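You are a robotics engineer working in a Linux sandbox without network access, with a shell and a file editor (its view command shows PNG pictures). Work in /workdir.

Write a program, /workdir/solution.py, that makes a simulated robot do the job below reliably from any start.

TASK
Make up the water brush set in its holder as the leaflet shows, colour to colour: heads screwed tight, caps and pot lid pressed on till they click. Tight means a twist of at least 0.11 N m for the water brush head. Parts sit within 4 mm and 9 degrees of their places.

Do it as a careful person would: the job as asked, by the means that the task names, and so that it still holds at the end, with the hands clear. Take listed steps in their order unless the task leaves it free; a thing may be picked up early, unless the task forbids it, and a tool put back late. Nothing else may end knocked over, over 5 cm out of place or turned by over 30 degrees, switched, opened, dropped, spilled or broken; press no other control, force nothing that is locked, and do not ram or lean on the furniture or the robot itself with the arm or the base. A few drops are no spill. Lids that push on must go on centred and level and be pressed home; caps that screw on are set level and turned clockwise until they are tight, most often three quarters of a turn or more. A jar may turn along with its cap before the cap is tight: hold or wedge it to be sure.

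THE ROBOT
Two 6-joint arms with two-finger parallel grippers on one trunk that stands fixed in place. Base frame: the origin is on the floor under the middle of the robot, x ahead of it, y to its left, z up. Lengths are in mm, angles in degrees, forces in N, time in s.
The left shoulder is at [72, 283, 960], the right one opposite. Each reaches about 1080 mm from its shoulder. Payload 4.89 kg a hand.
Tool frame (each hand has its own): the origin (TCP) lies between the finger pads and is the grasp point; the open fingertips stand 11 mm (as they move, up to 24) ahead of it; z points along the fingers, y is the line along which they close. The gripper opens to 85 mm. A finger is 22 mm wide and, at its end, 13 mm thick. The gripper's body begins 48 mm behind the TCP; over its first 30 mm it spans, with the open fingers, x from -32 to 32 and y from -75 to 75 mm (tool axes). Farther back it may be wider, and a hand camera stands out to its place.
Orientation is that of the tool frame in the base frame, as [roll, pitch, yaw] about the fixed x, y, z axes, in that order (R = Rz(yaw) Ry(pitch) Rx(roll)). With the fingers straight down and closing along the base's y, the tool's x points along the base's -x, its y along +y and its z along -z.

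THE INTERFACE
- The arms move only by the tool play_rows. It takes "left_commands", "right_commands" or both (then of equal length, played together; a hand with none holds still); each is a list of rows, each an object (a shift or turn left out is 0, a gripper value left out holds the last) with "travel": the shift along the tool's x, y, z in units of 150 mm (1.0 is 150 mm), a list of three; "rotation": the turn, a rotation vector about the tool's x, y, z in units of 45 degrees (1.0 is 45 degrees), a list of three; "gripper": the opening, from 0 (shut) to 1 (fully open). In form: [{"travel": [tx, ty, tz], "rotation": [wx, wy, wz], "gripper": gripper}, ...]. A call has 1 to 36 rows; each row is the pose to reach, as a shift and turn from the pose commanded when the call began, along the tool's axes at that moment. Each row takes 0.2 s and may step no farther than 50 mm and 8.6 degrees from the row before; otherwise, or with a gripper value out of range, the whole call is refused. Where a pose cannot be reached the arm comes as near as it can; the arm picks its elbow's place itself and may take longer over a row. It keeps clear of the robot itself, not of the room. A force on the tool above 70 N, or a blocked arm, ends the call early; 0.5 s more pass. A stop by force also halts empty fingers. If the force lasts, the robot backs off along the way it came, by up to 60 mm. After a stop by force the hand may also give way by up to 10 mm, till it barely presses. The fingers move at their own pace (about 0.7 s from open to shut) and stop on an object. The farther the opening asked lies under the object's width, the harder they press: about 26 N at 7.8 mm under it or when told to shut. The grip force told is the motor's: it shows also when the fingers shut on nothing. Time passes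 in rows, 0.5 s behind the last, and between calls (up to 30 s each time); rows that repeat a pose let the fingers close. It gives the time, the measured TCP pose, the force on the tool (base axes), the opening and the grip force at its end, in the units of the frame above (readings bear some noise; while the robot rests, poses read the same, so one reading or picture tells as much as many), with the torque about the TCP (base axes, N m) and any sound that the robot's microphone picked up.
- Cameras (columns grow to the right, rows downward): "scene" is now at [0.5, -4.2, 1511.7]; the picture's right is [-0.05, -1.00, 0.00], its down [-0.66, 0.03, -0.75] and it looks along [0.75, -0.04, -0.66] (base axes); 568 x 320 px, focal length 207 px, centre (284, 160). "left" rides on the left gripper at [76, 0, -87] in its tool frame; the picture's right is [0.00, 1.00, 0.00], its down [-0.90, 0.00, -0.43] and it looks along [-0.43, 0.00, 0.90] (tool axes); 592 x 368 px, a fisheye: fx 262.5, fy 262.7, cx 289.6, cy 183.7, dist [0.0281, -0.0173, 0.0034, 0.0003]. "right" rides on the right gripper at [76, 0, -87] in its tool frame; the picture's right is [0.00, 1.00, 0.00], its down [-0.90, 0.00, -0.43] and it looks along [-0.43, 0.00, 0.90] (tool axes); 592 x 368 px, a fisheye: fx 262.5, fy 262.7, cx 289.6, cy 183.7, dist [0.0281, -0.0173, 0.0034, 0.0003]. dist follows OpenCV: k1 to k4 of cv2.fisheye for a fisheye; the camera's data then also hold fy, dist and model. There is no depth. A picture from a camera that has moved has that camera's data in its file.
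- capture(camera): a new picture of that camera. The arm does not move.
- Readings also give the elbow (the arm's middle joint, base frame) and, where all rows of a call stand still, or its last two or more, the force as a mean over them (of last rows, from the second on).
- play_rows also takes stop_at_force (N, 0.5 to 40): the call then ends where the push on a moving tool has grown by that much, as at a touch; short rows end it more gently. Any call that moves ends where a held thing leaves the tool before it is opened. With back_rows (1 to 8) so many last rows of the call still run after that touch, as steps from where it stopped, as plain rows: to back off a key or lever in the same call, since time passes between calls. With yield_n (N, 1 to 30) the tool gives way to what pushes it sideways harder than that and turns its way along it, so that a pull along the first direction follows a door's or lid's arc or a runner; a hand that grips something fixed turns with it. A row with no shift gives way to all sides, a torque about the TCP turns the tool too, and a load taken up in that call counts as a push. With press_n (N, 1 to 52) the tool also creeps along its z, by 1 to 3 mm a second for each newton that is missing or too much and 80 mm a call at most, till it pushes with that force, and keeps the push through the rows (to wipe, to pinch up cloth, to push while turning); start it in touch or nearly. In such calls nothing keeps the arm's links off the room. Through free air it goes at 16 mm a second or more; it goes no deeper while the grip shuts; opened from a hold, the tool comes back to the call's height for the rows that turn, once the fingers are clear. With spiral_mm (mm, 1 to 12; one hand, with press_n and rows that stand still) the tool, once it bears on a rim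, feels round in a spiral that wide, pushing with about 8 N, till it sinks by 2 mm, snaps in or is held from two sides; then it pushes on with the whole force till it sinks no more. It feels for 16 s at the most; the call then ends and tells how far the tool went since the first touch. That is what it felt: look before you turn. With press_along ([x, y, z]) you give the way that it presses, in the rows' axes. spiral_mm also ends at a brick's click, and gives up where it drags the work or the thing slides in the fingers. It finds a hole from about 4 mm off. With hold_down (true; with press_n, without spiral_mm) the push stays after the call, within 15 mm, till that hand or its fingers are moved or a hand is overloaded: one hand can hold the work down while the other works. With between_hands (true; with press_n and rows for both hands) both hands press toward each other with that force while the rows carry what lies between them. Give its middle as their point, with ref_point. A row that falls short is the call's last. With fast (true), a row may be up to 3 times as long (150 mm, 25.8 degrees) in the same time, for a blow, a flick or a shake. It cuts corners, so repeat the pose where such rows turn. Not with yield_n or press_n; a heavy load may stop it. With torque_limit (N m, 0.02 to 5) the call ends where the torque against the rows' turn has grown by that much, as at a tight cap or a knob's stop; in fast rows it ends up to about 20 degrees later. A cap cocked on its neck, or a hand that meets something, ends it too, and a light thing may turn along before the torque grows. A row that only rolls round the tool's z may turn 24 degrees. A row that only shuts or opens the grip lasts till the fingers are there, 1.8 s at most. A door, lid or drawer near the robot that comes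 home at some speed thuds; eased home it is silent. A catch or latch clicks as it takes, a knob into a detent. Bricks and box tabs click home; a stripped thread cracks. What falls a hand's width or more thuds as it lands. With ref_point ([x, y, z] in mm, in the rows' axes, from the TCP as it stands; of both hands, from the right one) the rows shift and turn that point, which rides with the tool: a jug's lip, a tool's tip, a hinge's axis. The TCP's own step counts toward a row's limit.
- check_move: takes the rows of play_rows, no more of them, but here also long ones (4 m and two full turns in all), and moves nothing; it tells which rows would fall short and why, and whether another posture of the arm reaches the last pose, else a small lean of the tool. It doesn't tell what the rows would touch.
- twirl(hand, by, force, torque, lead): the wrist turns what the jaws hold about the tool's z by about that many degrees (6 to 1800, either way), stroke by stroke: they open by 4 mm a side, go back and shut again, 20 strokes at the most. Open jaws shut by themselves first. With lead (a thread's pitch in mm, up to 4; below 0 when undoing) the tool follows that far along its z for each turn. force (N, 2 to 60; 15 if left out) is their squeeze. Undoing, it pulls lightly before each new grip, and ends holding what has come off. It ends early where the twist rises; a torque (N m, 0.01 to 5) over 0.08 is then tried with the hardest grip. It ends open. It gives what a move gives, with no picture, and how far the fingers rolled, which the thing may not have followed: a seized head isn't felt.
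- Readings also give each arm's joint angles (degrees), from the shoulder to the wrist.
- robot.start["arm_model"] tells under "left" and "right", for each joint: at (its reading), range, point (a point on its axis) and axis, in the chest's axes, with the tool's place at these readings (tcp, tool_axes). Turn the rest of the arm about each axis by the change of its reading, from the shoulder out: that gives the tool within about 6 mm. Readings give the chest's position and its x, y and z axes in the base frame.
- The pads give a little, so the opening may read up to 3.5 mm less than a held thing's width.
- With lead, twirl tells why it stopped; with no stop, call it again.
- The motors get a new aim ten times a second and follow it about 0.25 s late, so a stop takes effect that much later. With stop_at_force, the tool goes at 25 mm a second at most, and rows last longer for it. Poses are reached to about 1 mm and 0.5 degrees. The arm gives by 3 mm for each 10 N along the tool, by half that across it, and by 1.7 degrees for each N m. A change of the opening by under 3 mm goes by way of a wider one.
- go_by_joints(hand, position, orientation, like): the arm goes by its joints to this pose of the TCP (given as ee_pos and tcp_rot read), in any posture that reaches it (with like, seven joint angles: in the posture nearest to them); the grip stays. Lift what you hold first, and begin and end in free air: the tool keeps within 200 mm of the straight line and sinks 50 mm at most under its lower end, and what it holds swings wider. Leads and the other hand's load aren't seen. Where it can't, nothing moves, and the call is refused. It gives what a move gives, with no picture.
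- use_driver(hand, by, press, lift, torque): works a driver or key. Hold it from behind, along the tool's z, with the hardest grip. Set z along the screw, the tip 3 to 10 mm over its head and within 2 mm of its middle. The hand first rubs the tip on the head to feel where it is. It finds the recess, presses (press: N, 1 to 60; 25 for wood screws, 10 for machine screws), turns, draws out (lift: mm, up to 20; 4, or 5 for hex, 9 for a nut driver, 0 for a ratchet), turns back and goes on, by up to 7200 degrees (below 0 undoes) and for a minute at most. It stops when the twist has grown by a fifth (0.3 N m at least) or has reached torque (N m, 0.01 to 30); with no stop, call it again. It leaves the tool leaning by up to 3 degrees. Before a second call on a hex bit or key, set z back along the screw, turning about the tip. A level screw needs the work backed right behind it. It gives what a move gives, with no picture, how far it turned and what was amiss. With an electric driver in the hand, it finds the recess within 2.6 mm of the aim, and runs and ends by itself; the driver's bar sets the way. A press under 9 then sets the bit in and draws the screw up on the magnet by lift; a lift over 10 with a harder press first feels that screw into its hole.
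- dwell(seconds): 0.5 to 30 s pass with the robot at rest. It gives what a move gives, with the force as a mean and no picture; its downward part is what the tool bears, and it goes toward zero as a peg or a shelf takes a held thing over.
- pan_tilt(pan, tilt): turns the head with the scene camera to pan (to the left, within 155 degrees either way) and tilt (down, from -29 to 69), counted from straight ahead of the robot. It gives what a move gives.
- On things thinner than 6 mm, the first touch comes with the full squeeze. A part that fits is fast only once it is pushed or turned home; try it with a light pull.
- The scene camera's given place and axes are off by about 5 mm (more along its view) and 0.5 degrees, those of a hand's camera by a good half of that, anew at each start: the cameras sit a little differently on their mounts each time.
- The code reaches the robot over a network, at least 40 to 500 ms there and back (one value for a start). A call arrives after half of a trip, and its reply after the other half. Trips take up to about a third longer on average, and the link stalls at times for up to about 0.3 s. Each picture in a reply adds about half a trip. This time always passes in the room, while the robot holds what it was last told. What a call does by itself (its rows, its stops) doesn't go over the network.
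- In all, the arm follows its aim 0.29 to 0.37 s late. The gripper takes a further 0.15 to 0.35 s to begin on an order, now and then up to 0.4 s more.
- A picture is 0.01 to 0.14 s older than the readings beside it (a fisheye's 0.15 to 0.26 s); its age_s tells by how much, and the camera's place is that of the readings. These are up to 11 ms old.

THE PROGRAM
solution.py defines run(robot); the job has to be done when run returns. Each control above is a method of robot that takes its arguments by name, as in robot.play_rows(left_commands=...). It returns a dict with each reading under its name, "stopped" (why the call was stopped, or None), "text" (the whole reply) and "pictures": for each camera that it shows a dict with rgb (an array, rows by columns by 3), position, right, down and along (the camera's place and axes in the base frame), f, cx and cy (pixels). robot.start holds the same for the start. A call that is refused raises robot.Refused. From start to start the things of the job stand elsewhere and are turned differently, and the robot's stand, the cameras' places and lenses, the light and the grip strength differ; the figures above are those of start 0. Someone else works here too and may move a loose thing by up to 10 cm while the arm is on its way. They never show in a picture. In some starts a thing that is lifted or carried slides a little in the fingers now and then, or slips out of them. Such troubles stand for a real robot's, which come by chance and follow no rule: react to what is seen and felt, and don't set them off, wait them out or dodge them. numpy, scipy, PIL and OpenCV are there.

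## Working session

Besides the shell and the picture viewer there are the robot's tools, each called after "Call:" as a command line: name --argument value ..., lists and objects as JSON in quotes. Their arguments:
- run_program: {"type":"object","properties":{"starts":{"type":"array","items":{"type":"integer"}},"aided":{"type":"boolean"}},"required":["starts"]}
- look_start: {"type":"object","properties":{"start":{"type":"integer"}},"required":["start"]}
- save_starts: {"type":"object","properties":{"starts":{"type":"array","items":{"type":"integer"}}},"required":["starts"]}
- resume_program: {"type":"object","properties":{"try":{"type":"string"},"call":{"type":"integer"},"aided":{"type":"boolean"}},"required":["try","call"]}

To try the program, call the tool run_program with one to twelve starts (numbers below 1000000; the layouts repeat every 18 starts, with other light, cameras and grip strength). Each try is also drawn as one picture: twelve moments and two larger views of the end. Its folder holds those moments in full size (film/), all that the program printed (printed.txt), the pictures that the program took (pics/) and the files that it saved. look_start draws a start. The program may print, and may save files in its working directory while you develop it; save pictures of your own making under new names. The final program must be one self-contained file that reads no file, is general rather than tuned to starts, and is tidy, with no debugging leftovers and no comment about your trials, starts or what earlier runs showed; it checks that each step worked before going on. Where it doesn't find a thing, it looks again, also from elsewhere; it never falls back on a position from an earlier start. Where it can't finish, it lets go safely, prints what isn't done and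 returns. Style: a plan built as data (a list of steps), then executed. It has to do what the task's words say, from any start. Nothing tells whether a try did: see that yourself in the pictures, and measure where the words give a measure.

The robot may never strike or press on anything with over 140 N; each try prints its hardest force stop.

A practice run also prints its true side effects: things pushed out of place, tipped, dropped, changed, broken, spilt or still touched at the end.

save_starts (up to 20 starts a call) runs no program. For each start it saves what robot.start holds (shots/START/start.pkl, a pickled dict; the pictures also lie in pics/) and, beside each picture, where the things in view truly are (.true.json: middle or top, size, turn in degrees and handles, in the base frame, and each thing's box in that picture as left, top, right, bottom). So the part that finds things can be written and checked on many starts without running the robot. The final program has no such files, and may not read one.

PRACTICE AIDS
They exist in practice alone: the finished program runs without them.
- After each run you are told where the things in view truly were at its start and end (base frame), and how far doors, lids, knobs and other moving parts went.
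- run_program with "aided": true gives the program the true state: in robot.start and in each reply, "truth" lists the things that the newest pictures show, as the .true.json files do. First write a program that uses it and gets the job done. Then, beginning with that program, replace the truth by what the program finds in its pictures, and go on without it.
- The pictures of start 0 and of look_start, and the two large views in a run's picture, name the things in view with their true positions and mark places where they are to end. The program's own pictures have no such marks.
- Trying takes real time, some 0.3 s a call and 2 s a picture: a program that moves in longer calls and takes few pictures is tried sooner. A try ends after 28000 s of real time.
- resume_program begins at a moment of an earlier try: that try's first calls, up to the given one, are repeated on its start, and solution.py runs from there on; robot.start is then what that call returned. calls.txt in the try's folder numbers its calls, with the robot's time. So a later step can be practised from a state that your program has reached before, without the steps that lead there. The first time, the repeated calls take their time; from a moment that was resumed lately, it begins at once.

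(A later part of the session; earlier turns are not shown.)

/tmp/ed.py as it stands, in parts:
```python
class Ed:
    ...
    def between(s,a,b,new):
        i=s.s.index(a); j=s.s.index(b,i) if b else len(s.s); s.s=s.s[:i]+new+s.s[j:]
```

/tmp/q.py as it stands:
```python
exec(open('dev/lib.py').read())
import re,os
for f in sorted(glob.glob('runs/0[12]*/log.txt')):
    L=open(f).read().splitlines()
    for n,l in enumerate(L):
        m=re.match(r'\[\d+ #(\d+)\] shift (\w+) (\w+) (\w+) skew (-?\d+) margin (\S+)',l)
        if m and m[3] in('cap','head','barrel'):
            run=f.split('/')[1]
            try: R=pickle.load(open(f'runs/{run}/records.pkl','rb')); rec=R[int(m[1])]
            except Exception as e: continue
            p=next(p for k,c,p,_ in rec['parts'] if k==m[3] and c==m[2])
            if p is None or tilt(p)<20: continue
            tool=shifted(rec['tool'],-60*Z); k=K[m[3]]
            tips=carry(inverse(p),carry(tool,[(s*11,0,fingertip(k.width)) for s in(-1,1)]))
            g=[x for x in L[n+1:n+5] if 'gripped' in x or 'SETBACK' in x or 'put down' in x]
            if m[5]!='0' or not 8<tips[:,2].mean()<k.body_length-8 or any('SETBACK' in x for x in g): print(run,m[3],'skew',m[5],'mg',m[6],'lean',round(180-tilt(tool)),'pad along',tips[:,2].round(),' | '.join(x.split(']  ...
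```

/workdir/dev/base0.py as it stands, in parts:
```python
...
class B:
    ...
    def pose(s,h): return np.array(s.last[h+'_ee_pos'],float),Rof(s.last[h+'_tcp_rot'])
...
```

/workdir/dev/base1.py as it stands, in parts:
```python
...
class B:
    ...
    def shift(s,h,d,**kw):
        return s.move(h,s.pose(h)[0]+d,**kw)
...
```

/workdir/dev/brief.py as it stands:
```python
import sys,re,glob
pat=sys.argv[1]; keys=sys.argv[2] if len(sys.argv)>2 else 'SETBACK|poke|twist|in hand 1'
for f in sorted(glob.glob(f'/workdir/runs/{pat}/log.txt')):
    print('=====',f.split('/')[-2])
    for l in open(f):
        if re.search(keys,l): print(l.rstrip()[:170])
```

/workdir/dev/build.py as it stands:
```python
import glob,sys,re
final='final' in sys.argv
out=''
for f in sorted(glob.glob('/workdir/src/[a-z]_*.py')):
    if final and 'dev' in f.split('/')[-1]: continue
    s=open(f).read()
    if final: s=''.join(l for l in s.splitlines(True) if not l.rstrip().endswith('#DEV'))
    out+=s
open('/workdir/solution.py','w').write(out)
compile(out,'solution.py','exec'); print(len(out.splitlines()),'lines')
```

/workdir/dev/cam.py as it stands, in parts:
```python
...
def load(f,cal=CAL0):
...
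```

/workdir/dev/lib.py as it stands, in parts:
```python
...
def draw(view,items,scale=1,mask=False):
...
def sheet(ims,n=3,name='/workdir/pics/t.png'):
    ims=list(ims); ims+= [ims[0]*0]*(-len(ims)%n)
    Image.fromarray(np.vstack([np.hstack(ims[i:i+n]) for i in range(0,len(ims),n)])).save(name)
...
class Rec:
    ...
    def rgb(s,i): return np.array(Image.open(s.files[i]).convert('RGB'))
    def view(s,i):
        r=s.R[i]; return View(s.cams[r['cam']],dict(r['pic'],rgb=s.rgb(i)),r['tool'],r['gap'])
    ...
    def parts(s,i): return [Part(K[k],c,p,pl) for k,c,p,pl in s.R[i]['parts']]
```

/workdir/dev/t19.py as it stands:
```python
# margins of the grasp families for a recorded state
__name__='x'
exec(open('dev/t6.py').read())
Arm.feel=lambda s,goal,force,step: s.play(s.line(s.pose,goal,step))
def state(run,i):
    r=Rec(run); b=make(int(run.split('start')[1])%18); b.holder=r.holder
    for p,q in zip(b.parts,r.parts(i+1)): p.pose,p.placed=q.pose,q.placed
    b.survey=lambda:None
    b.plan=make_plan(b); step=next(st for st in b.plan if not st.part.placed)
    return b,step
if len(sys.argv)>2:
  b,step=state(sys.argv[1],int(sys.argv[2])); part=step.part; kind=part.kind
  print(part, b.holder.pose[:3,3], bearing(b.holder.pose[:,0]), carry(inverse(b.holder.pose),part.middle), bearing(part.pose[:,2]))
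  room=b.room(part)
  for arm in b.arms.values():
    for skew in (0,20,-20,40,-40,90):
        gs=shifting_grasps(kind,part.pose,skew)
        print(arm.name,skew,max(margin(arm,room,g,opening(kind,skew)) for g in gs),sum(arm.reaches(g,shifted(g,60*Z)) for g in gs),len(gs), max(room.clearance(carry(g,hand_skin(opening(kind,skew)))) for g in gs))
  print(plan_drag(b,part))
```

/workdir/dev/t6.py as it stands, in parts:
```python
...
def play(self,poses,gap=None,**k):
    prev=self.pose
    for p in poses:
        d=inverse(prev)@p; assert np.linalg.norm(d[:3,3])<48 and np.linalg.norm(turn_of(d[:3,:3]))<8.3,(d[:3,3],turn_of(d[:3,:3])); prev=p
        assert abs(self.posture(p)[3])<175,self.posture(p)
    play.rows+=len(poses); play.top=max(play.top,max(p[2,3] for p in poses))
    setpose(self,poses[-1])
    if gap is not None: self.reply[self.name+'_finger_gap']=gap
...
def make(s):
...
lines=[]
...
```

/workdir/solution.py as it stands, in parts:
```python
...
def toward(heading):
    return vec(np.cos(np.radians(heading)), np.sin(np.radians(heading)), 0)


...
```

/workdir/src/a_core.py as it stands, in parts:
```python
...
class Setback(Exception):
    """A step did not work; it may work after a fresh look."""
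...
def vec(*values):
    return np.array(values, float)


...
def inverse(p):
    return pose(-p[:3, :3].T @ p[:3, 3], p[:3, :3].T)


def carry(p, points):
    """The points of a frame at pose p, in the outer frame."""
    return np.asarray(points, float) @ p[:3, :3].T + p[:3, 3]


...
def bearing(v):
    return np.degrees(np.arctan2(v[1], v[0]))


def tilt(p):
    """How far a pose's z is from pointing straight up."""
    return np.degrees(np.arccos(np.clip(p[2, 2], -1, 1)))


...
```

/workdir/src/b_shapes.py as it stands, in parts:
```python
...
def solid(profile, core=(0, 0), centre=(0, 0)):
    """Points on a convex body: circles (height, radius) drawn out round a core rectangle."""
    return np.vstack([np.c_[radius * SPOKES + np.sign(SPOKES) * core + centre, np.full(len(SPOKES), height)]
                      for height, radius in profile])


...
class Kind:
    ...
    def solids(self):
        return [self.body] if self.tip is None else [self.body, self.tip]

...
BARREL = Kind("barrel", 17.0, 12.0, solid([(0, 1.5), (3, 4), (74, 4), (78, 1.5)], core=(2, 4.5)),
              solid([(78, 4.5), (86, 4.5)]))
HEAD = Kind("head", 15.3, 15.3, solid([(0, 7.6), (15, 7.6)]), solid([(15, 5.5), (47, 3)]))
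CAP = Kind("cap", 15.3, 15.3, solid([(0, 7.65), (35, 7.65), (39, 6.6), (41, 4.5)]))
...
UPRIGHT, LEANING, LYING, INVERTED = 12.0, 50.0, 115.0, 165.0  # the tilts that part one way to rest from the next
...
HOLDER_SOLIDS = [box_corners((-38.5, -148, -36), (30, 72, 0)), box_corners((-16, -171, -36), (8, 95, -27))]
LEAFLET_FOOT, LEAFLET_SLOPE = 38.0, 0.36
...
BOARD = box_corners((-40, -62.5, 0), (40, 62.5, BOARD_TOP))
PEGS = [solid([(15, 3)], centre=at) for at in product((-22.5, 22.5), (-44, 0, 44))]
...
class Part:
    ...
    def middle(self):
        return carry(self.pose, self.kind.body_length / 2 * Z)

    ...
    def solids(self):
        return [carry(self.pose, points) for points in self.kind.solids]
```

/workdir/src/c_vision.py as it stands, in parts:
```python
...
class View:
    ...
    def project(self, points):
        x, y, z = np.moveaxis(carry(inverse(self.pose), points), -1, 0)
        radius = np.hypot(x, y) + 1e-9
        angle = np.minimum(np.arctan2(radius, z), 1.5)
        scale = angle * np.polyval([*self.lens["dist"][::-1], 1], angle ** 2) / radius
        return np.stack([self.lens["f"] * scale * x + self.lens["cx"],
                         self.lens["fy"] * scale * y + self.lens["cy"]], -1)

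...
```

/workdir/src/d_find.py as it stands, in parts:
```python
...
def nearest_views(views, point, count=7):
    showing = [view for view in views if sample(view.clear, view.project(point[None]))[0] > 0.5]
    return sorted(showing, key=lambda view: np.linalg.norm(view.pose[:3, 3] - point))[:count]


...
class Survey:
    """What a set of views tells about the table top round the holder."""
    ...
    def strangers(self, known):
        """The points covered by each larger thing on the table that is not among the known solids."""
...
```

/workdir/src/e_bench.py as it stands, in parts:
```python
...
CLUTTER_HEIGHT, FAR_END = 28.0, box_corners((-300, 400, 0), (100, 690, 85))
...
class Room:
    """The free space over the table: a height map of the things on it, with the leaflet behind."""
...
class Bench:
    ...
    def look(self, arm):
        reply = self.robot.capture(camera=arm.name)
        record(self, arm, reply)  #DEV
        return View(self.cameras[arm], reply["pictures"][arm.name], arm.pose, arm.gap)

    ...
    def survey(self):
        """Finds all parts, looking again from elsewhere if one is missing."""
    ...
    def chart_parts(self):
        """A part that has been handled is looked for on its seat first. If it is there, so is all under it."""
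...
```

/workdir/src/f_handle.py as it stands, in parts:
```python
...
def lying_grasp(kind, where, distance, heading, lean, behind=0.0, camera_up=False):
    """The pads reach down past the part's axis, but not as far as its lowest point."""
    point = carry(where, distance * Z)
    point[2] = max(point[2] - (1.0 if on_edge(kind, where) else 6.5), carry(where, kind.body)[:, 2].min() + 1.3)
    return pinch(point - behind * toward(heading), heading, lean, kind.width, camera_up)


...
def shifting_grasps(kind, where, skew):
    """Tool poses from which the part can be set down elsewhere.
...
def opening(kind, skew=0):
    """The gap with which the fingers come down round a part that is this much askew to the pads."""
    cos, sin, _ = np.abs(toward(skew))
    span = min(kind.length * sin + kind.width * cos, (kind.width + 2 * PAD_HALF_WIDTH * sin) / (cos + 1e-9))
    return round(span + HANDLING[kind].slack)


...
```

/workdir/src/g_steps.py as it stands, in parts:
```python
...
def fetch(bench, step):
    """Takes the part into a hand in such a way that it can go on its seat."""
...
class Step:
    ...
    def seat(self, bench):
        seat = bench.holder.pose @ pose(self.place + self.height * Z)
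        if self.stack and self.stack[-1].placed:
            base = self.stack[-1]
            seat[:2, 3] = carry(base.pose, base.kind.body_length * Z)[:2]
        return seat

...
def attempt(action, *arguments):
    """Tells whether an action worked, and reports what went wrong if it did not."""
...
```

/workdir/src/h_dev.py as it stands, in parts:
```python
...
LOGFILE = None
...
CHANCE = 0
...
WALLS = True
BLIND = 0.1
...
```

```bash
cd /workdir && sed -i "s#runs/0\[12\]\*/log.txt#runs/031*/log.txt#" /tmp/q.py && python /tmp/q.py | grep -v "skew 90" | grep -v barrel | cut -c1-190; cat > dev/t22.py <<'E'
# the clutter outline round a stuck part
exec(open('dev/lib.py').read())
def log(*a): pass
r=Rec(sys.argv[1]); i=int(sys.argv[2]); V=[r.view(j) for j in range(i-11,i)]
s=Survey(r.holder,V); parts=r.parts(i)
board=[] if s.board is None else [carry(s.board,b) for b in [BOARD]+PEGS]
st=s.strangers([carry(r.holder.pose,b) for b in HOLDER_SOLIDS]+board+[b for p in parts if p.pose is not None for b in p.solids])
pickle.dump((st,board),open('/tmp/st.pkl','wb'))
p=next(p for p in parts if p.kind.name==sys.argv[3] and p.colour==sys.argv[4])
ims=[]
for v in nearest_views(V,p.middle,4):
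    items=[np.c_[x[:,:2],np.full(len(x),r.holder.pose[2,3]-36+14)] for x in st]
    im=draw(v,items,3); c=(np.array(v.rgb.shape[1::-1])-v.project(p.middle))*3; x,y=np.clip(c-250,0,(im.shape[1]-500,im.shape[0]-500)).astype(int)
    ims.append(np.ascontiguousarray(im[y:y+500,x:x+500]))
top=np.full((500,500,3),255,np.uint8); f=lambda q:np.int32(250-(q[:,1::-1]-p.middle[1::-1])*3)
for x in st:
    cv2.polylines(top,[cv2.convexHull(f(x))],True,(255,0,255))
    for u in f(x): cv2.circle(top,tuple(map(int,u)),2,(90,90,90),-1)
for q in parts:
    for b in (q.solids if q.pose is not None else []): cv2.polylines(top,[cv2.convexHull(f(b))],True,(255,0,0))
sheet(ims+[top],3); print(p.middle,bearing(p.pose[:,2]))
E
python dev/t22.py 031_start5 207 head red
```

```text
031_start1 head skew 0 mg 9.0 lean 0 pad along [19. -2.] gripped green head left 15.5 37.6 | put down green head height 1.38
031_start1 head skew 0 mg 5.5 lean 15 pad along [22.  0.] gripped blue head right 15.6 37.7 | put down blue head height -0.39
031_start1 cap skew 0 mg 3.0 lean 25 pad along [35. 55.] gripped green cap left 0.0 28.2 | SETBACK the green cap is not in the fingers 
031_start1 cap skew 20 mg 5.0 lean 25 pad along [35. 54.] gripped green cap left 0.0 28.5 | SETBACK the green cap is not in the fingers 
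031_start1 cap skew 20 mg 6.0 lean 25 pad along [  6. -13.] gripped red cap left 11.7 37.9 | SETBACK the left arm stopped in row 4 (left 
031_start13 head skew -20 mg 1.5 lean 25 pad along [ 9. 28.] gripped red head left 14.5 38.7 | put down red head height 0.48
031_start24 cap skew 20 mg 3.5 lean 25 pad along [35. 54.] gripped green cap left 0.1 21.5 | SETBACK the green cap is not in the fingers 
031_start24 cap skew 0 mg 4.0 lean 0 pad along [  5. -17.] gripped red cap left 14.7 31.6 | put down red cap height -0.84
031_start5 head skew -20 mg 4.5 lean 25 pad along [  3. -16.] SETBACK the left arm stopped in row 2 (left 
[768.41 159.59 747.62] 166.2311957388424
```

View /workdir/pics/t.png

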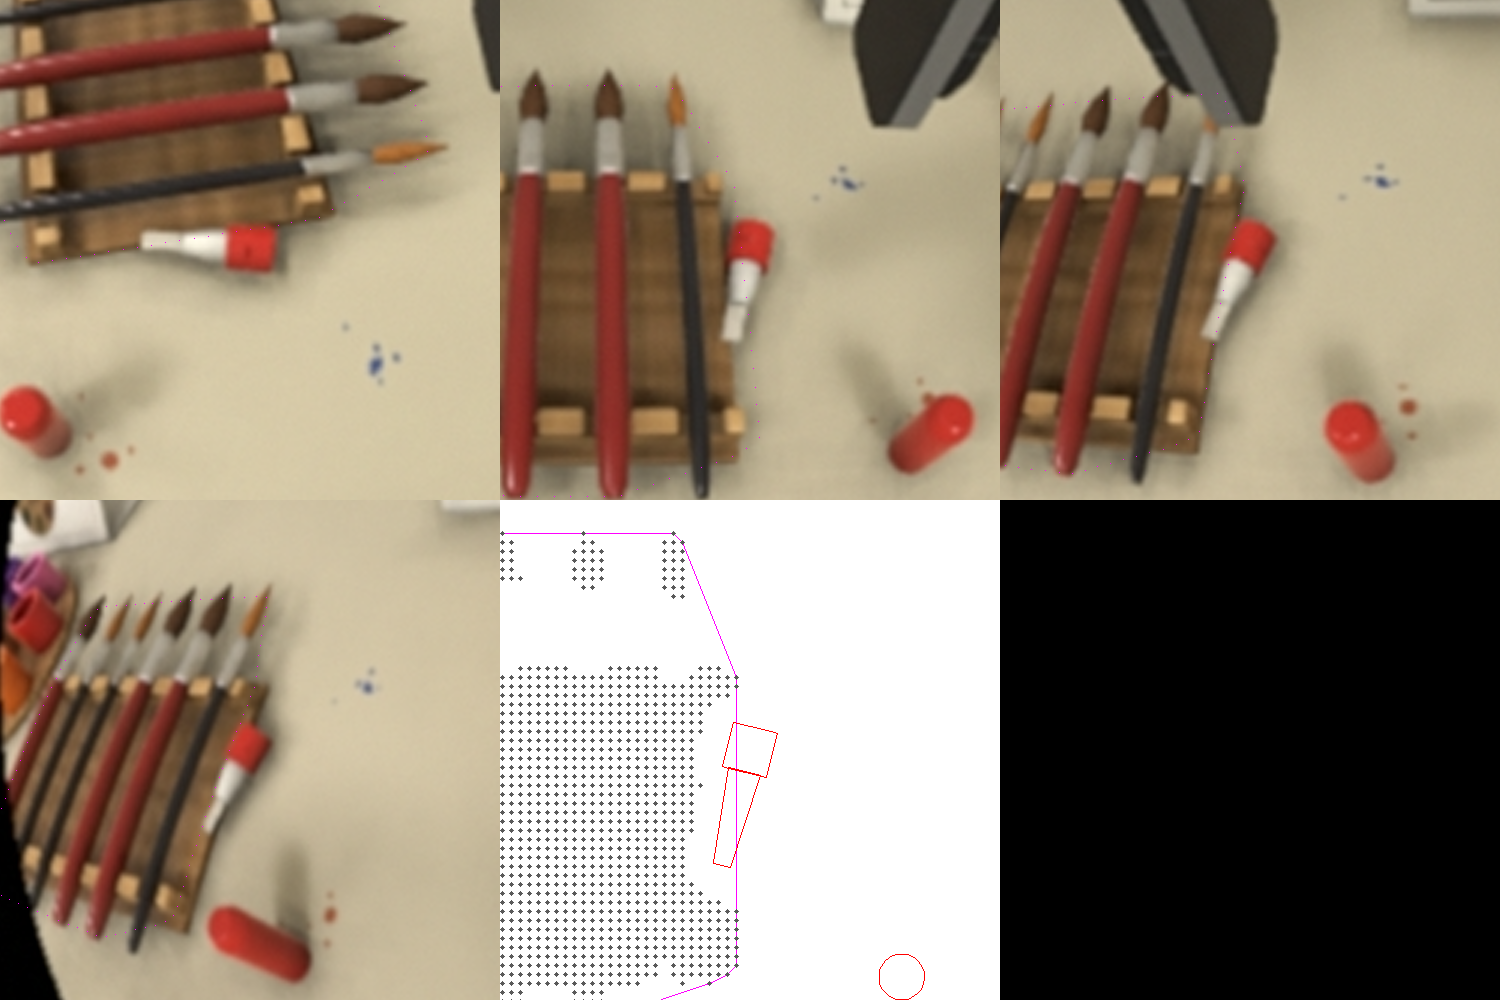

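```bash
cd /workdir && python - <<'E'
exec(open('/tmp/ed.py').read())
with Ed('src/b_shapes.py') as r:
    r('''    @property
    def length(self):
''','''    @property
    def shoulder(self):
        """The height up to which the body has its full width."""
        return self.body[self.body[:, 1] > self.body[:, 1].max() - 0.1, 2].max()

    @property
    def length(self):
''')
with Ed('src/f_handle.py') as r:
    r.between("        spots = [kind.length / 2] if skew == 90","        return [lying_grasp(kind, where, spot",
'''        spots = [kind.length / 2] if skew == 90 else kind.shoulder * vec(0.5, 0.35, 0.65, 0.2, 0.8, 0, 1)
        slants = SLANTS + WALL_SLANTS if skew == 90 else SLANTS
''')
    r("SKEWS = (20, -20, 90)\n","""SLANTS = [(0, 11), (15, 9), (30, 4), (0, 17), (45, 0)]  # (lean, behind) of a hand that takes a lying part
WALL_SLANTS = [(15, 15), (25, 14)]
SKEWS = (90, 20, -20)
""")
    r("shifting_grasps(kind, where, skew)[:28], opening(kind, skew))[0]","shifting_grasps(kind, where, skew)[:24], opening(kind, skew))[0]")
with Ed('src/e_bench.py') as r:
    r('''    """The free space over the table: a height map of the things on it, with the leaflet behind."""
''','''    """The free space over the table: a height map of the bodies, drawn in their order, with the leaflet behind."""
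''')
    r("        for body in sorted((body - self.origin for body in bodies), key=lambda body: body[:, 2].max()):\n","        for body in (body - self.origin for body in bodies):\n")
    r("int(np.clip(body[:, 2].max() + 0.5, 1, 255))","int(np.clip(body[:, 2].max() + 0.5, 0, 255))")
    r.between('''        """The free space, were these parts''','''    def look(self''','''        """The free space, were these parts not there.

        Where they are, there is no clutter, whatever its rough outline covers, and the leaflet is farther back."""
        absent = [part for part in without if part.pose is not None]
        bodies = [carry(self.holder.pose, body) for body in HOLDER_SOLIDS + [FAR_END]] + self.board
        bodies += [body for part in self.parts if part.pose is not None and part not in absent
                   for body in part.solids]
        bodies.sort(key=lambda body: body[:, 2].max())
        hollows = [(np.vstack(part.solids)[::3, None] * (1, 1, 0) + solid([(self.table, 6)])[::3]).reshape(-1, 3)
                   for part in absent]
        backs = [part.middle[0] + 25 if tilt(part.pose) < UPRIGHT else part.solids[0][:, 0].max() for part in absent]
        leaflet = max(backs + [self.holder.pose[0, 3] + LEAFLET_FOOT])
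        return Room(self.holder, self.clutter + hollows + bodies, leaflet, self.blocked)

''')
    r("        self.fixtures, self.blocked, self.plan = [], [], []\n","        self.board, self.clutter, self.blocked, self.plan = [], [], [], []\n")
    r('''        board = [] if seen.board is None else [carry(seen.board, body) for body in [BOARD] + PEGS]
        blocks = [carry(self.holder.pose, body) for body in HOLDER_SOLIDS] + board
''','''        self.board = [] if seen.board is None else [carry(seen.board, body) for body in [BOARD] + PEGS]
        blocks = [carry(self.holder.pose, body) for body in HOLDER_SOLIDS] + self.board
''')
    r('''        self.fixtures = board + [np.c_[points[:, :2], np.full(len(points), self.table + CLUTTER_HEIGHT)]
                                 for points in strangers]
''','''        self.clutter = [points * (1, 1, 0) + (self.table + CLUTTER_HEIGHT) * Z for points in strangers]
''')
with Ed('dev/t6.py') as r:
    r("    b.fixtures=board+[","    b.board=board; b.clutter=[")
with Ed('src/h_dev.py') as r:
    r("WALLS = True","WALLS = False\nDRAGS = True")
    r("BLIND = 0.1","BLIND = 0.0")
    r("global LOGFILE, CHANCE, WALLS, BLIND","global LOGFILE, CHANCE, WALLS, BLIND, DRAGS")
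    r("CHANCE, WALLS, BLIND = 0, False, 0","CHANCE, WALLS, BLIND, DRAGS = 0, False, 0, False")
    r("""        raise Setback('NO SETUP lost')
""","""        raise Setback('NO SETUP lost')
    if DRAGS and kind is HEAD:
        return
""")
    r("""    if WALLS and steps:
""","""    if DRAGS:
        if any(s.part.kind is BARREL for s in steps):
            return [s for s in steps if s.part.kind is BARREL]
        for p in [bench.part(CAP, 'green'), bench.part(HEAD, 'red'), bench.part(CAP, 'blue'), bench.part(HEAD, 'blue')]:
            attempt(lay_at_wall, bench, p)
            attempt(free_hands, bench)
            if p.kind is CAP:
                bench.survey()
            if p.pose is not None:
                before = p.middle
                log('SET UP', p, carry(inverse(bench.holder.pose), p.middle), round(bearing(p.pose[:, 2])))
                attempt(drag_clear, bench, p)
                attempt(free_hands, bench)
                bench.survey()
                log('after drag', p, None if p.pose is None else (p.middle - before, round(bearing(p.pose[:, 2]))))
        return []
    if WALLS and steps:
""")
E
grep -n "fixtures" src/*.py; cat >> dev/t19.py <<'E'
E
cat > /tmp/q2.py <<'E'
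import sys; sys.argv=sys.argv[:1]
exec(open('dev/t19.py').read())
for run,i in (('031_start5',207),('029_start24',139),('029_start31',89)):
    b,step=state(run,i)
    if run=='031_start5':
        st,board=pickle.load(open('/tmp/st.pkl','rb')); b.board=board; b.clutter=[p*(1,1,0)+(b.table+28)*Z for p in st]
    lines.clear(); play.rows=play.top=0; t=time.time()
    try: fetch(b,step)
    except Setback as e: print('SETBACK',e)
    print(run,lines,round(time.time()-t))
E
python /tmp/q2.py; timeout 400 python dev/t6.py > /tmp/all.txt; grep -c SETBACK /tmp/all.txt; grep -c "| seat" /tmp/all.txt; grep "shift" /tmp/all.txt | grep -o "skew [-0-9]* margin [0-9.]*" | sort | uniq -c
```

```text
src/e_bench.py:164:                self.chart_fixtures()
src/e_bench.py:194:    def chart_fixtures(self):
SETBACK there was no way to take the red head
031_start5 ['fetch red head -0.5 right -14', 'drag red head [-27.36 -75.18   0.  ] left 20 0 touch at -3.0', 'dragged [-27.36 -75.18  -3.  ] [0.4, 0.1, 0.7]'] 4
SETBACK there was no way to take the blue cap
029_start24 ['fetch blue cap -54.5 left -91', 'drag blue cap [-22.94  32.77   0.  ] left -30 25 touch at -3.0', 'dragged [-22.94  32.77  -3.  ] [0.4, 0.1, 0.7]'] 2
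029_start31 ['fetch blue cap -0.5 right 84', 'shift blue cap right skew 90 margin 1.5 9.0 from [842.64 -32.2  747.49] to [809.39   5.77 747.49] 45', 'fetch blue cap 9.0 left 45'] 4
0
132
      2 skew 0 margin 4.5
      1 skew 0 margin 5.0
     34 skew 0 margin 9.0
```

```bash
cd /workdir && python dev/build.py
```

```text
1941 lines
```

Call:
run_program --starts '[1,4]' --aided true

```text
start 1: the program ran to its end; ended at 1294 s after 470 calls; force stops 0; side effects: none; picture: runs/032_start1/film.png
truly, at the start (base frame, mm): water brush barrel middle [853.0, 96.0, 746.0], turned -81.0 degrees; water brush barrel middle [810.0, 46.0, 746.0], turned -85.0 degrees; water brush barrel middle [922.0, 151.0, 746.0], turned -100.0 degrees; water pot middle [795.0, -223.0, 761.0], turned -89.0 degrees; water brush head middle [742.0, -234.0, 763.0], turned 127.0 degrees; water brush cap middle [735.0, -44.0, 760.0], turned -152.0 degrees; water brush head middle [874.0, 8.0, 763.0], turned -23.0 degrees; water brush cap middle [835.0, -153.0, 760.0], turned -105.0 degrees; water brush head middle [729.0, -111.0, 762.0], turned -110.0 degrees; water brush cap middle [749.0, -163.0, 760.0], turned -9.0 degrees; water pot lid middle [899.0, -229.0, 746.0], turned 4.0 degrees; thin brush middle [862.0, 233.0, 755.0], turned -90.0 degrees; thick brush middle [862.0, 260.0, 757.0], turned -90.0 degrees; thick brush middle [862.0, 289.0, 757.0], turned -90.0 degrees; notched board middle [847.0, 305.0, 748.0], turned -90.0 degrees; thin brush middle [862.0, 320.0, 755.0], turned -90.0 degrees
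truly, at the end (base frame, mm): water brush barrel middle [942.0, 26.0, 791.0], turned -90.0 degrees; water brush barrel middle [941.0, -20.0, 791.0], turned -90.0 degrees; water brush barrel middle [941.0, -65.0, 791.0], turned -90.0 degrees; water pot middle [795.0, -223.0, 761.0], turned -89.0 degrees; water brush head middle [733.0, -210.0, 747.0], turned -107.0 degrees; water brush cap middle [890.0, 19.0, 748.0], turned -174.0 degrees; water brush head middle [874.0, 8.0, 763.0], turned -23.0 degrees; water brush cap middle [880.0, -61.0, 748.0], turned -6.0 degrees; water brush head middle [734.0, -104.0, 747.0], turned 87.0 degrees; water brush cap middle [749.0, -163.0, 760.0], turned -9.0 degrees; water pot lid middle [899.0, -229.0, 746.0], turned 4.0 degrees; brass knob middle [772.0, 485.0, 750.0], turned -90.0 degrees; thick brush middle [862.0, 376.0, 757.0], turned -90.0 degrees; thin brush middle [862.0, 349.0, 755.0], turned -90.0 degrees; thin brush middle [862.0, 320.0, 755.0], turned -90.0 degrees; notched board middle [847.0, 305.0, 748.0], turned -90.0 degrees
Not done: green head, blue head, red head, green cap, blue cap, red cap, white pot, yellow lid.

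start 4: the program ran to its end; ended at 1286 s after 507 calls; force stops 0; side effects: none; picture: runs/032_start4/film.png
truly, at the start (base frame, mm): water brush barrel middle [852.0, 185.0, 746.0], turned -85.0 degrees; water brush barrel middle [834.0, 87.0, 746.0], turned -59.0 degrees; water brush barrel middle [742.0, 178.0, 746.0], turned -70.0 degrees; water pot middle [712.0, -219.0, 761.0], turned -158.0 degrees; water brush head middle [715.0, 65.0, 763.0], turned 173.0 degrees; water brush cap middle [843.0, -90.0, 760.0], turned -147.0 degrees; water brush head middle [778.0, -196.0, 763.0], turned 80.0 degrees; water brush cap middle [782.0, -257.0, 760.0], turned -177.0 degrees; water brush head middle [755.0, 68.0, 762.0], turned -88.0 degrees; water brush cap middle [703.0, -166.0, 760.0], turned -97.0 degrees; water pot lid middle [845.0, -200.0, 746.0], turned 54.0 degrees; thick brush middle [812.0, 289.0, 757.0], turned -90.0 degrees; thick brush middle [812.0, 260.0, 757.0], turned -90.0 degrees; thin brush middle [812.0, 320.0, 755.0], turned -90.0 degrees; thin brush middle [812.0, 233.0, 755.0], turned -90.0 degrees; notched board middle [797.0, 305.0, 748.0], turned -90.0 degrees
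truly, at the end (base frame, mm): water brush barrel middle [892.0, 25.0, 791.0], turned -90.0 degrees; water brush barrel middle [891.0, -19.0, 791.0], turned -90.0 degrees; water brush barrel middle [890.0, -65.0, 791.0], turned -90.0 degrees; water pot middle [712.0, -219.0, 761.0], turned -158.0 degrees; water brush head middle [735.0, 76.0, 747.0], turned -12.0 degrees; water brush cap middle [826.0, 20.0, 748.0], turned -156.0 degrees; water brush head middle [778.0, -196.0, 763.0], turned 80.0 degrees; water brush cap middle [838.0, 45.0, 748.0], turned -169.0 degrees; water brush head middle [769.0, 73.0, 747.0], turned 152.0 degrees; water brush cap middle [703.0, -166.0, 760.0], turned -97.0 degrees; water pot lid middle [845.0, -200.0, 746.0], turned 54.0 degrees; brass knob middle [722.0, 485.0, 750.0], turned -90.0 degrees; thick brush middle [812.0, 376.0, 757.0], turned -90.0 degrees; thin brush middle [812.0, 349.0, 755.0], turned -90.0 degrees; thin brush middle [812.0, 320.0, 755.0], turned -90.0 degrees; notched board middle [797.0, 305.0, 748.0], turned -90.0 degrees
Setback: the left arm stopped in row 7 (left hand): the held thing left the tool; the commanded pose is now the measured one.
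Not done: green head, blue head, red head, green cap, blue cap, red cap, white pot, yellow lid.
```

```bash
cd /workdir; cp dev/validated_028.py solution.py; python dev/brief.py '032_*' 'SETBACK|SET ?UP|drag|EXCEPTION'
```

```text
===== 032_start1
[459 #47] SETUP wall green cap [-49.  -42.5 -28.4] -95 lean 0
[561 #59] SET UP green cap [-49.5 -43.2 -28.4] -95
[580 #59] drag green cap [-18.8   6.8   0. ] right 0 0 touch at 0.19
[583 #59] dragged [-18.    5.1  -0.8] [-1.4, -1.4, 3.3]
[644 #70] after drag green cap (array([-11.5,   2. ,   0. ]), -95)
[748 #82] SET UP red head [-192.9  -92.3  -28.4] 179
[767 #82] drag red head [10.  17.3  0. ] right 0 0 touch at 0.14
[769 #82] dragged [ 8.8 18.3  0.1] [-4.1, 1.0, 5.3]
[831 #93] after drag red head (array([1.1, 7.6, 0. ]), 177)
[927 #105] SETUP wall blue cap [-50.   39.7 -28.4] -82 lean 15
[1027 #117] SET UP blue cap [-50.4  38.3 -28.4] -81
[1096 #128] after drag blue cap (array([-0.1, -0. , -0. ]), -81)
[1201 #140] SET UP blue head [-192.4 -194.3  -28.4] 166
[1284 #151] after drag blue head (array([0. , 0.1, 0. ]), 165)
===== 032_start4
[179 #18] SETBACK the left arm stopped in row 7 (left hand): the held thing left the tool; the commanded pose is now the measured one
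[508 #59] SETUP wall green cap [-52.   58.8 -28.4] 99 lean 25
[603 #71] SET UP green cap [-53.   59.8 -28.4] 99
[615 #71] drag green cap [-1.7 19.9  0. ] left 0 0 touch at -0.02
[617 #71] dragged [-0.8 18.4  0.4] [-0.1, -2.3, 6.0]
[678 #82] after drag green cap (array([ 0.2,  5.1, -0. ]), 98)
[774 #94] SET UP red head [-138.4   81.7  -28.4] 59
[787 #94] drag red head [20.  0.  0.] left 0 0 touch at 0.23
[789 #94] dragged [19.8 -1.6  0. ] [-1.2, -2.3, 5.2]
[851 #105] after drag red head (array([ 9.8, -1.9,  0. ]), 62)
[947 #117] SETUP wall blue cap [-65.   39.9 -28.4] -63 lean 15
[1035 #129] SET UP blue cap [-64.4  39.5 -28.4] -63
[1046 #129] drag blue cap [-10.   17.3   0. ] left 0 0 touch at -0.02
[1048 #129] dragged [-9.3 15.2 -0.6] [2.0, -2.5, 4.0]
[1110 #140] after drag blue cap (array([0.1, 0.5, 0. ]), -63)
[1203 #152] SET UP blue head [-168.8   82.3  -28.4] 75
[1216 #152] drag blue head [20.  0.  0.] left 50 0 touch at 0.13
[1218 #152] dragged [19.8 -1.3 -0.1] [-0.4, -3.3, 6.3]
[1279 #163] after drag blue head (array([ 9.7, -1.1, -0. ]), 78)
```

```bash
cd /workdir && python - <<'E'
exec(open('/tmp/ed.py').read())
with Ed('src/f_handle.py') as r:
    r("""    ways, (low, high) = [toward(heading) for heading in range(0, 360, 5)], bench.table_area
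""","""    ways = [way for way in map(toward, range(0, 360, 5)) if kind is BARREL or abs(way @ part.pose[:3, 2]) < 0.85]
    low, high = bench.table_area
""")
    r("""    Gives the arm, the pose in which its shut fingers bear on the part, and the shift.""","""    A round part has to roll, so it is not drawn along its axis. Gives the arm, the pose in which its
    shut fingers bear on the part, and the shift.""")
with Ed('src/h_dev.py') as r:
    r("DRAGS = True","DRAGS = False")
E
python /tmp/q2.py; python dev/build.py final; cp solution.py dev/candidate_033.py; diff dev/validated_028.py solution.py; python -m pyflakes solution.py 2>&1 | head; awk 'length>120' solution.py | wc -l; grep -nE "DEV|DEBUG|log\(|open\(|truth" solution.py
```

```text
SETBACK there was no way to take the red head
031_start5 ['fetch red head -0.5 right -14', 'drag red head [-27.36 -75.18   0.  ] left 20 0 touch at -3.0', 'dragged [-27.36 -75.18  -3.  ] [0.4, 0.1, 0.7]'] 3
SETBACK there was no way to take the blue cap
029_start24 ['fetch blue cap -54.5 left -91', 'drag blue cap [-22.94  32.77   0.  ] left -30 25 touch at -3.0', 'dragged [-22.94  32.77  -3.  ] [0.4, 0.1, 0.7]'] 2
029_start31 ['fetch blue cap -0.5 right 84', 'shift blue cap right skew 90 margin 1.5 9.0 from [842.64 -32.2  747.49] to [809.39   5.77 747.49] 45', 'fetch blue cap 9.0 left 45'] 3
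1630 lines
306a307,311
>     def shoulder(self):
>         """The height up to which the body has its full width."""
>         return self.body[self.body[:, 1] > self.body[:, 1].max() - 0.1, 2].max()
> 
>     @property
836c841
<     """The free space over the table: a height map of the things on it, with the leaflet behind."""
---
>     """The free space over the table: a height map of the bodies, drawn in their order, with the leaflet behind."""
841c846,847
<         self.origin, self.leaflet, self.blocked = holder.pose[:3, 3] + self.LOW, leaflet - self.LOW[0], blocked
---
>         self.origin = holder.pose[:3, 3] + self.LOW
>         self.leaflet, self.blocked = leaflet - self.origin[0], blocked
843c849
<         for body in sorted((body - self.origin for body in bodies), key=lambda body: body[:, 2].max()):
---
>         for body in (body - self.origin for body in bodies):
845c851
<             cv2.fillConvexPoly(heights, hull, int(np.clip(body[:, 2].max() + 0.5, 1, 255)))
---
>             cv2.fillConvexPoly(heights, hull, int(np.clip(body[:, 2].max() + 0.5, 0, 255)))
903c909
<         self.fixtures, self.blocked, self.plan = [], [], []
---
>         self.board, self.clutter, self.blocked, self.plan = [], [], [], []
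914,916c920,925
<         """The free space, were these parts not there. No part stands behind the leaflet's foot."""
<         bodies = [carry(self.holder.pose, body) for body in HOLDER_SOLIDS + [FAR_END]] + self.fixtures
<         bodies += [body for part in self.parts if part.pose is not None and part not in without
---
>         """The free space, were these parts not there.
> 
>         Where they are, there is no clutter, whatever its rough outline covers, and the leaflet is farther back."""
>         absent = [part for part in without if part.pose is not None]
>         bodies = [carry(self.holder.pose, body) for body in HOLDER_SOLIDS + [FAR_END]] + self.board
>         bodies += [body for part in self.parts if part.pose is not None and part not in absent
918,919c927,932
<         depths = [part.middle[0] - self.holder.pose[0, 3] + 25 for part in without if part.pose is not None]
<         return Room(self.holder, bodies, max(depths + [LEAFLET_FOOT]), self.blocked)
---
>         bodies.sort(key=lambda body: body[:, 2].max())
>         hollows = [(np.vstack(part.solids)[::3, None] * (1, 1, 0) + solid([(self.table, 6)])[::3]).reshape(-1, 3)
>                    for part in absent]
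>         backs = [part.middle[0] + 25 if tilt(part.pose) < UPRIGHT else part.solids[0][:, 0].max() for part in absent]
>         leaflet = max(backs + [self.holder.pose[0, 3] + LEAFLET_FOOT])
>         return Room(self.holder, self.clutter + hollows + bodies, leaflet, self.blocked)
987,992c1000,1010
<         """A part that has been handled is looked for on its seat first, unless another one covers it."""
<         covered = [part for step in self.plan if step.part.placed for part in step.stack]
<         handled = [step for step in self.plan if step.begun and step.part not in covered]
<         for step in handled:
<             step.part.pose = on_seat(step.part, step.seat(self), self.seen.views)
<         seated = covered + [step.part for step in handled if step.part.pose is not None]
---
>         """A part that has been handled is looked for on its seat first. If it is there, so is all under it."""
>         handled, seated = [step for step in self.plan if step.begun], []
>         covered = [part for step in handled if step.part.placed for part in step.stack]
>         for step in reversed(handled):
>             if step.part not in covered:
>                 step.part.pose = on_seat(step.part, step.seat(self), self.seen.views)
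>             elif not step.part.placed:
>                 step.part.pose, step.part.placed = step.seat(self), True
>             if step.part.pose is not None:
>                 seated.append(step.part)
>                 covered += step.stack
1001c1019,1020
<             step.review(self)
---
>             if step.part not in covered and step.part.pose is not None:
>                 step.review(self)
1006,1007c1025,1026
<         board = [] if seen.board is None else [carry(seen.board, body) for body in [BOARD] + PEGS]
<         blocks = [carry(self.holder.pose, body) for body in HOLDER_SOLIDS] + board
---
>         self.board = [] if seen.board is None else [carry(seen.board, body) for body in [BOARD] + PEGS]
>         blocks = [carry(self.holder.pose, body) for body in HOLDER_SOLIDS] + self.board
1009,1010c1028
<         self.fixtures = board + [np.c_[points[:, :2], np.full(len(points), self.table + CLUTTER_HEIGHT)]
<                                  for points in strangers]
---
>         self.clutter = [points * (1, 1, 0) + (self.table + CLUTTER_HEIGHT) * Z for points in strangers]
1051c1069,1071
< SKEWS = (20, -20, 90, 40, -40)
---
> SLANTS = [(0, 11), (15, 9), (30, 4), (0, 17), (45, 0)]  # (lean, behind) of a hand that takes a lying part
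> WALL_SLANTS = [(15, 15), (25, 14)]
> SKEWS = (90, 20, -20)
1086,1087c1106,1107
<         spots = [kind.length / 2] if skew == 90 else kind.body_length * vec(0.5, 0.35, 0.65, 0.2, 0.8, 0, 1)
<         slants = ((0, 11), (15, 9), (30, 4), (0, 17), (45, 0))
---
>         spots = [kind.length / 2] if skew == 90 else kind.shoulder * vec(0.5, 0.35, 0.65, 0.2, 0.8, 0, 1)
>         slants = SLANTS + WALL_SLANTS if skew == 90 else SLANTS
1304c1324,1325
<     Gives the arm, the pose in which its shut fingers bear on the part, and the shift."""
---
>     A round part has to roll, so it is not drawn along its axis. Gives the arm, the pose in which its
>     shut fingers bear on the part, and the shift."""
1307,1309c1328,1331
<     tools = [pinch(top - behind * toward(heading), heading, lean, 0)
<              for (lean, behind), heading in product(((0, 11), (0, 17), (20, 0)), HEADINGS)]
<     ways, (low, high) = [toward(heading) for heading in range(0, 360, 5)], bench.table_area
---
>     tools = [pose(top, attitude(heading, lean)) @ pose(-vec(across, 0, fingertip(0)))
>              for (lean, across), heading in product(((0, 0), (0, -6), (20, 11), (15, -5), (25, -5)), HEADINGS)]
>     ways = [way for way in map(toward, range(0, 360, 5)) if kind is BARREL or abs(way @ part.pose[:3, 2]) < 0.85]
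>     low, high = bench.table_area
1315c1337,1338
<             spare, _ = roomiest(arm, room, shifting_grasps(kind, where, 0)[:8], opening(kind))
---
>             spare = max(roomiest(arm, room, shifting_grasps(kind, where, skew)[:24], opening(kind, skew))[0]
>                         for skew in (0, 90))
1534c1557
<         miss = np.full(3, np.inf) if part.pose is None else part.pose[:3, 3] - self.seat(bench)[:3, 3]
---
>         miss = part.pose[:3, 3] - self.seat(bench)[:3, 3]
python3.13: No module named pyflakes
0
439:        ratio = np.log((self.rgb + 12) / (np.median(shown if len(shown) > 200 else self.rgb.reshape(-1, 3), 0) + 12))
637:        on, left, right = np.log(sample(view.rgb, pixels) + 12) @ CONTRAST["blue"]
649:        rim, *within = np.log(sample(view.rgb, pixels).sum(1) + 36).reshape(3, -1).mean(1)
```

```bash
cd /workdir && cat > /tmp/q3.py <<'E'
# the survey's book-keeping when parts are missed on their seats, with made-up sightings
import sys,random; sys.argv=sys.argv[:1]
exec(open('dev/t19.py').read())
class Seen:
    views=[]; score=0
    def take_out(s,p): assert p.pose is not None
    def locate(s,p): return None if p in truly else home[p]
rng=random.Random(1); bad=0
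for trial in range(3000):
    b=make(1); b.seen=Seen(); home={p:p.pose for p in b.parts}; n=rng.randint(1,11); truly=set()
    for st in b.plan[:n]:
        st.begun=st.part.placed=st.part.fast=True; st.part.pose=st.seat(b); truly.add(st.part)
    if n<11: b.plan[n].begun=rng.random()<.7
    for blind in (0.4,0.4,0.4,0.4,0,0):
        on_seat=lambda part,seat,views: seat if part in truly and rng.random()>=blind else None
        b.chart_parts()
        assert all(p.pose is not None for p in b.parts if p.placed)
    bad+=[st.done for st in b.plan]!=[i<n for i in range(11)]
print('wrong at the end:',bad)
E
timeout 300 python /tmp/q3.py
```

```text
wrong at the end: 0
```

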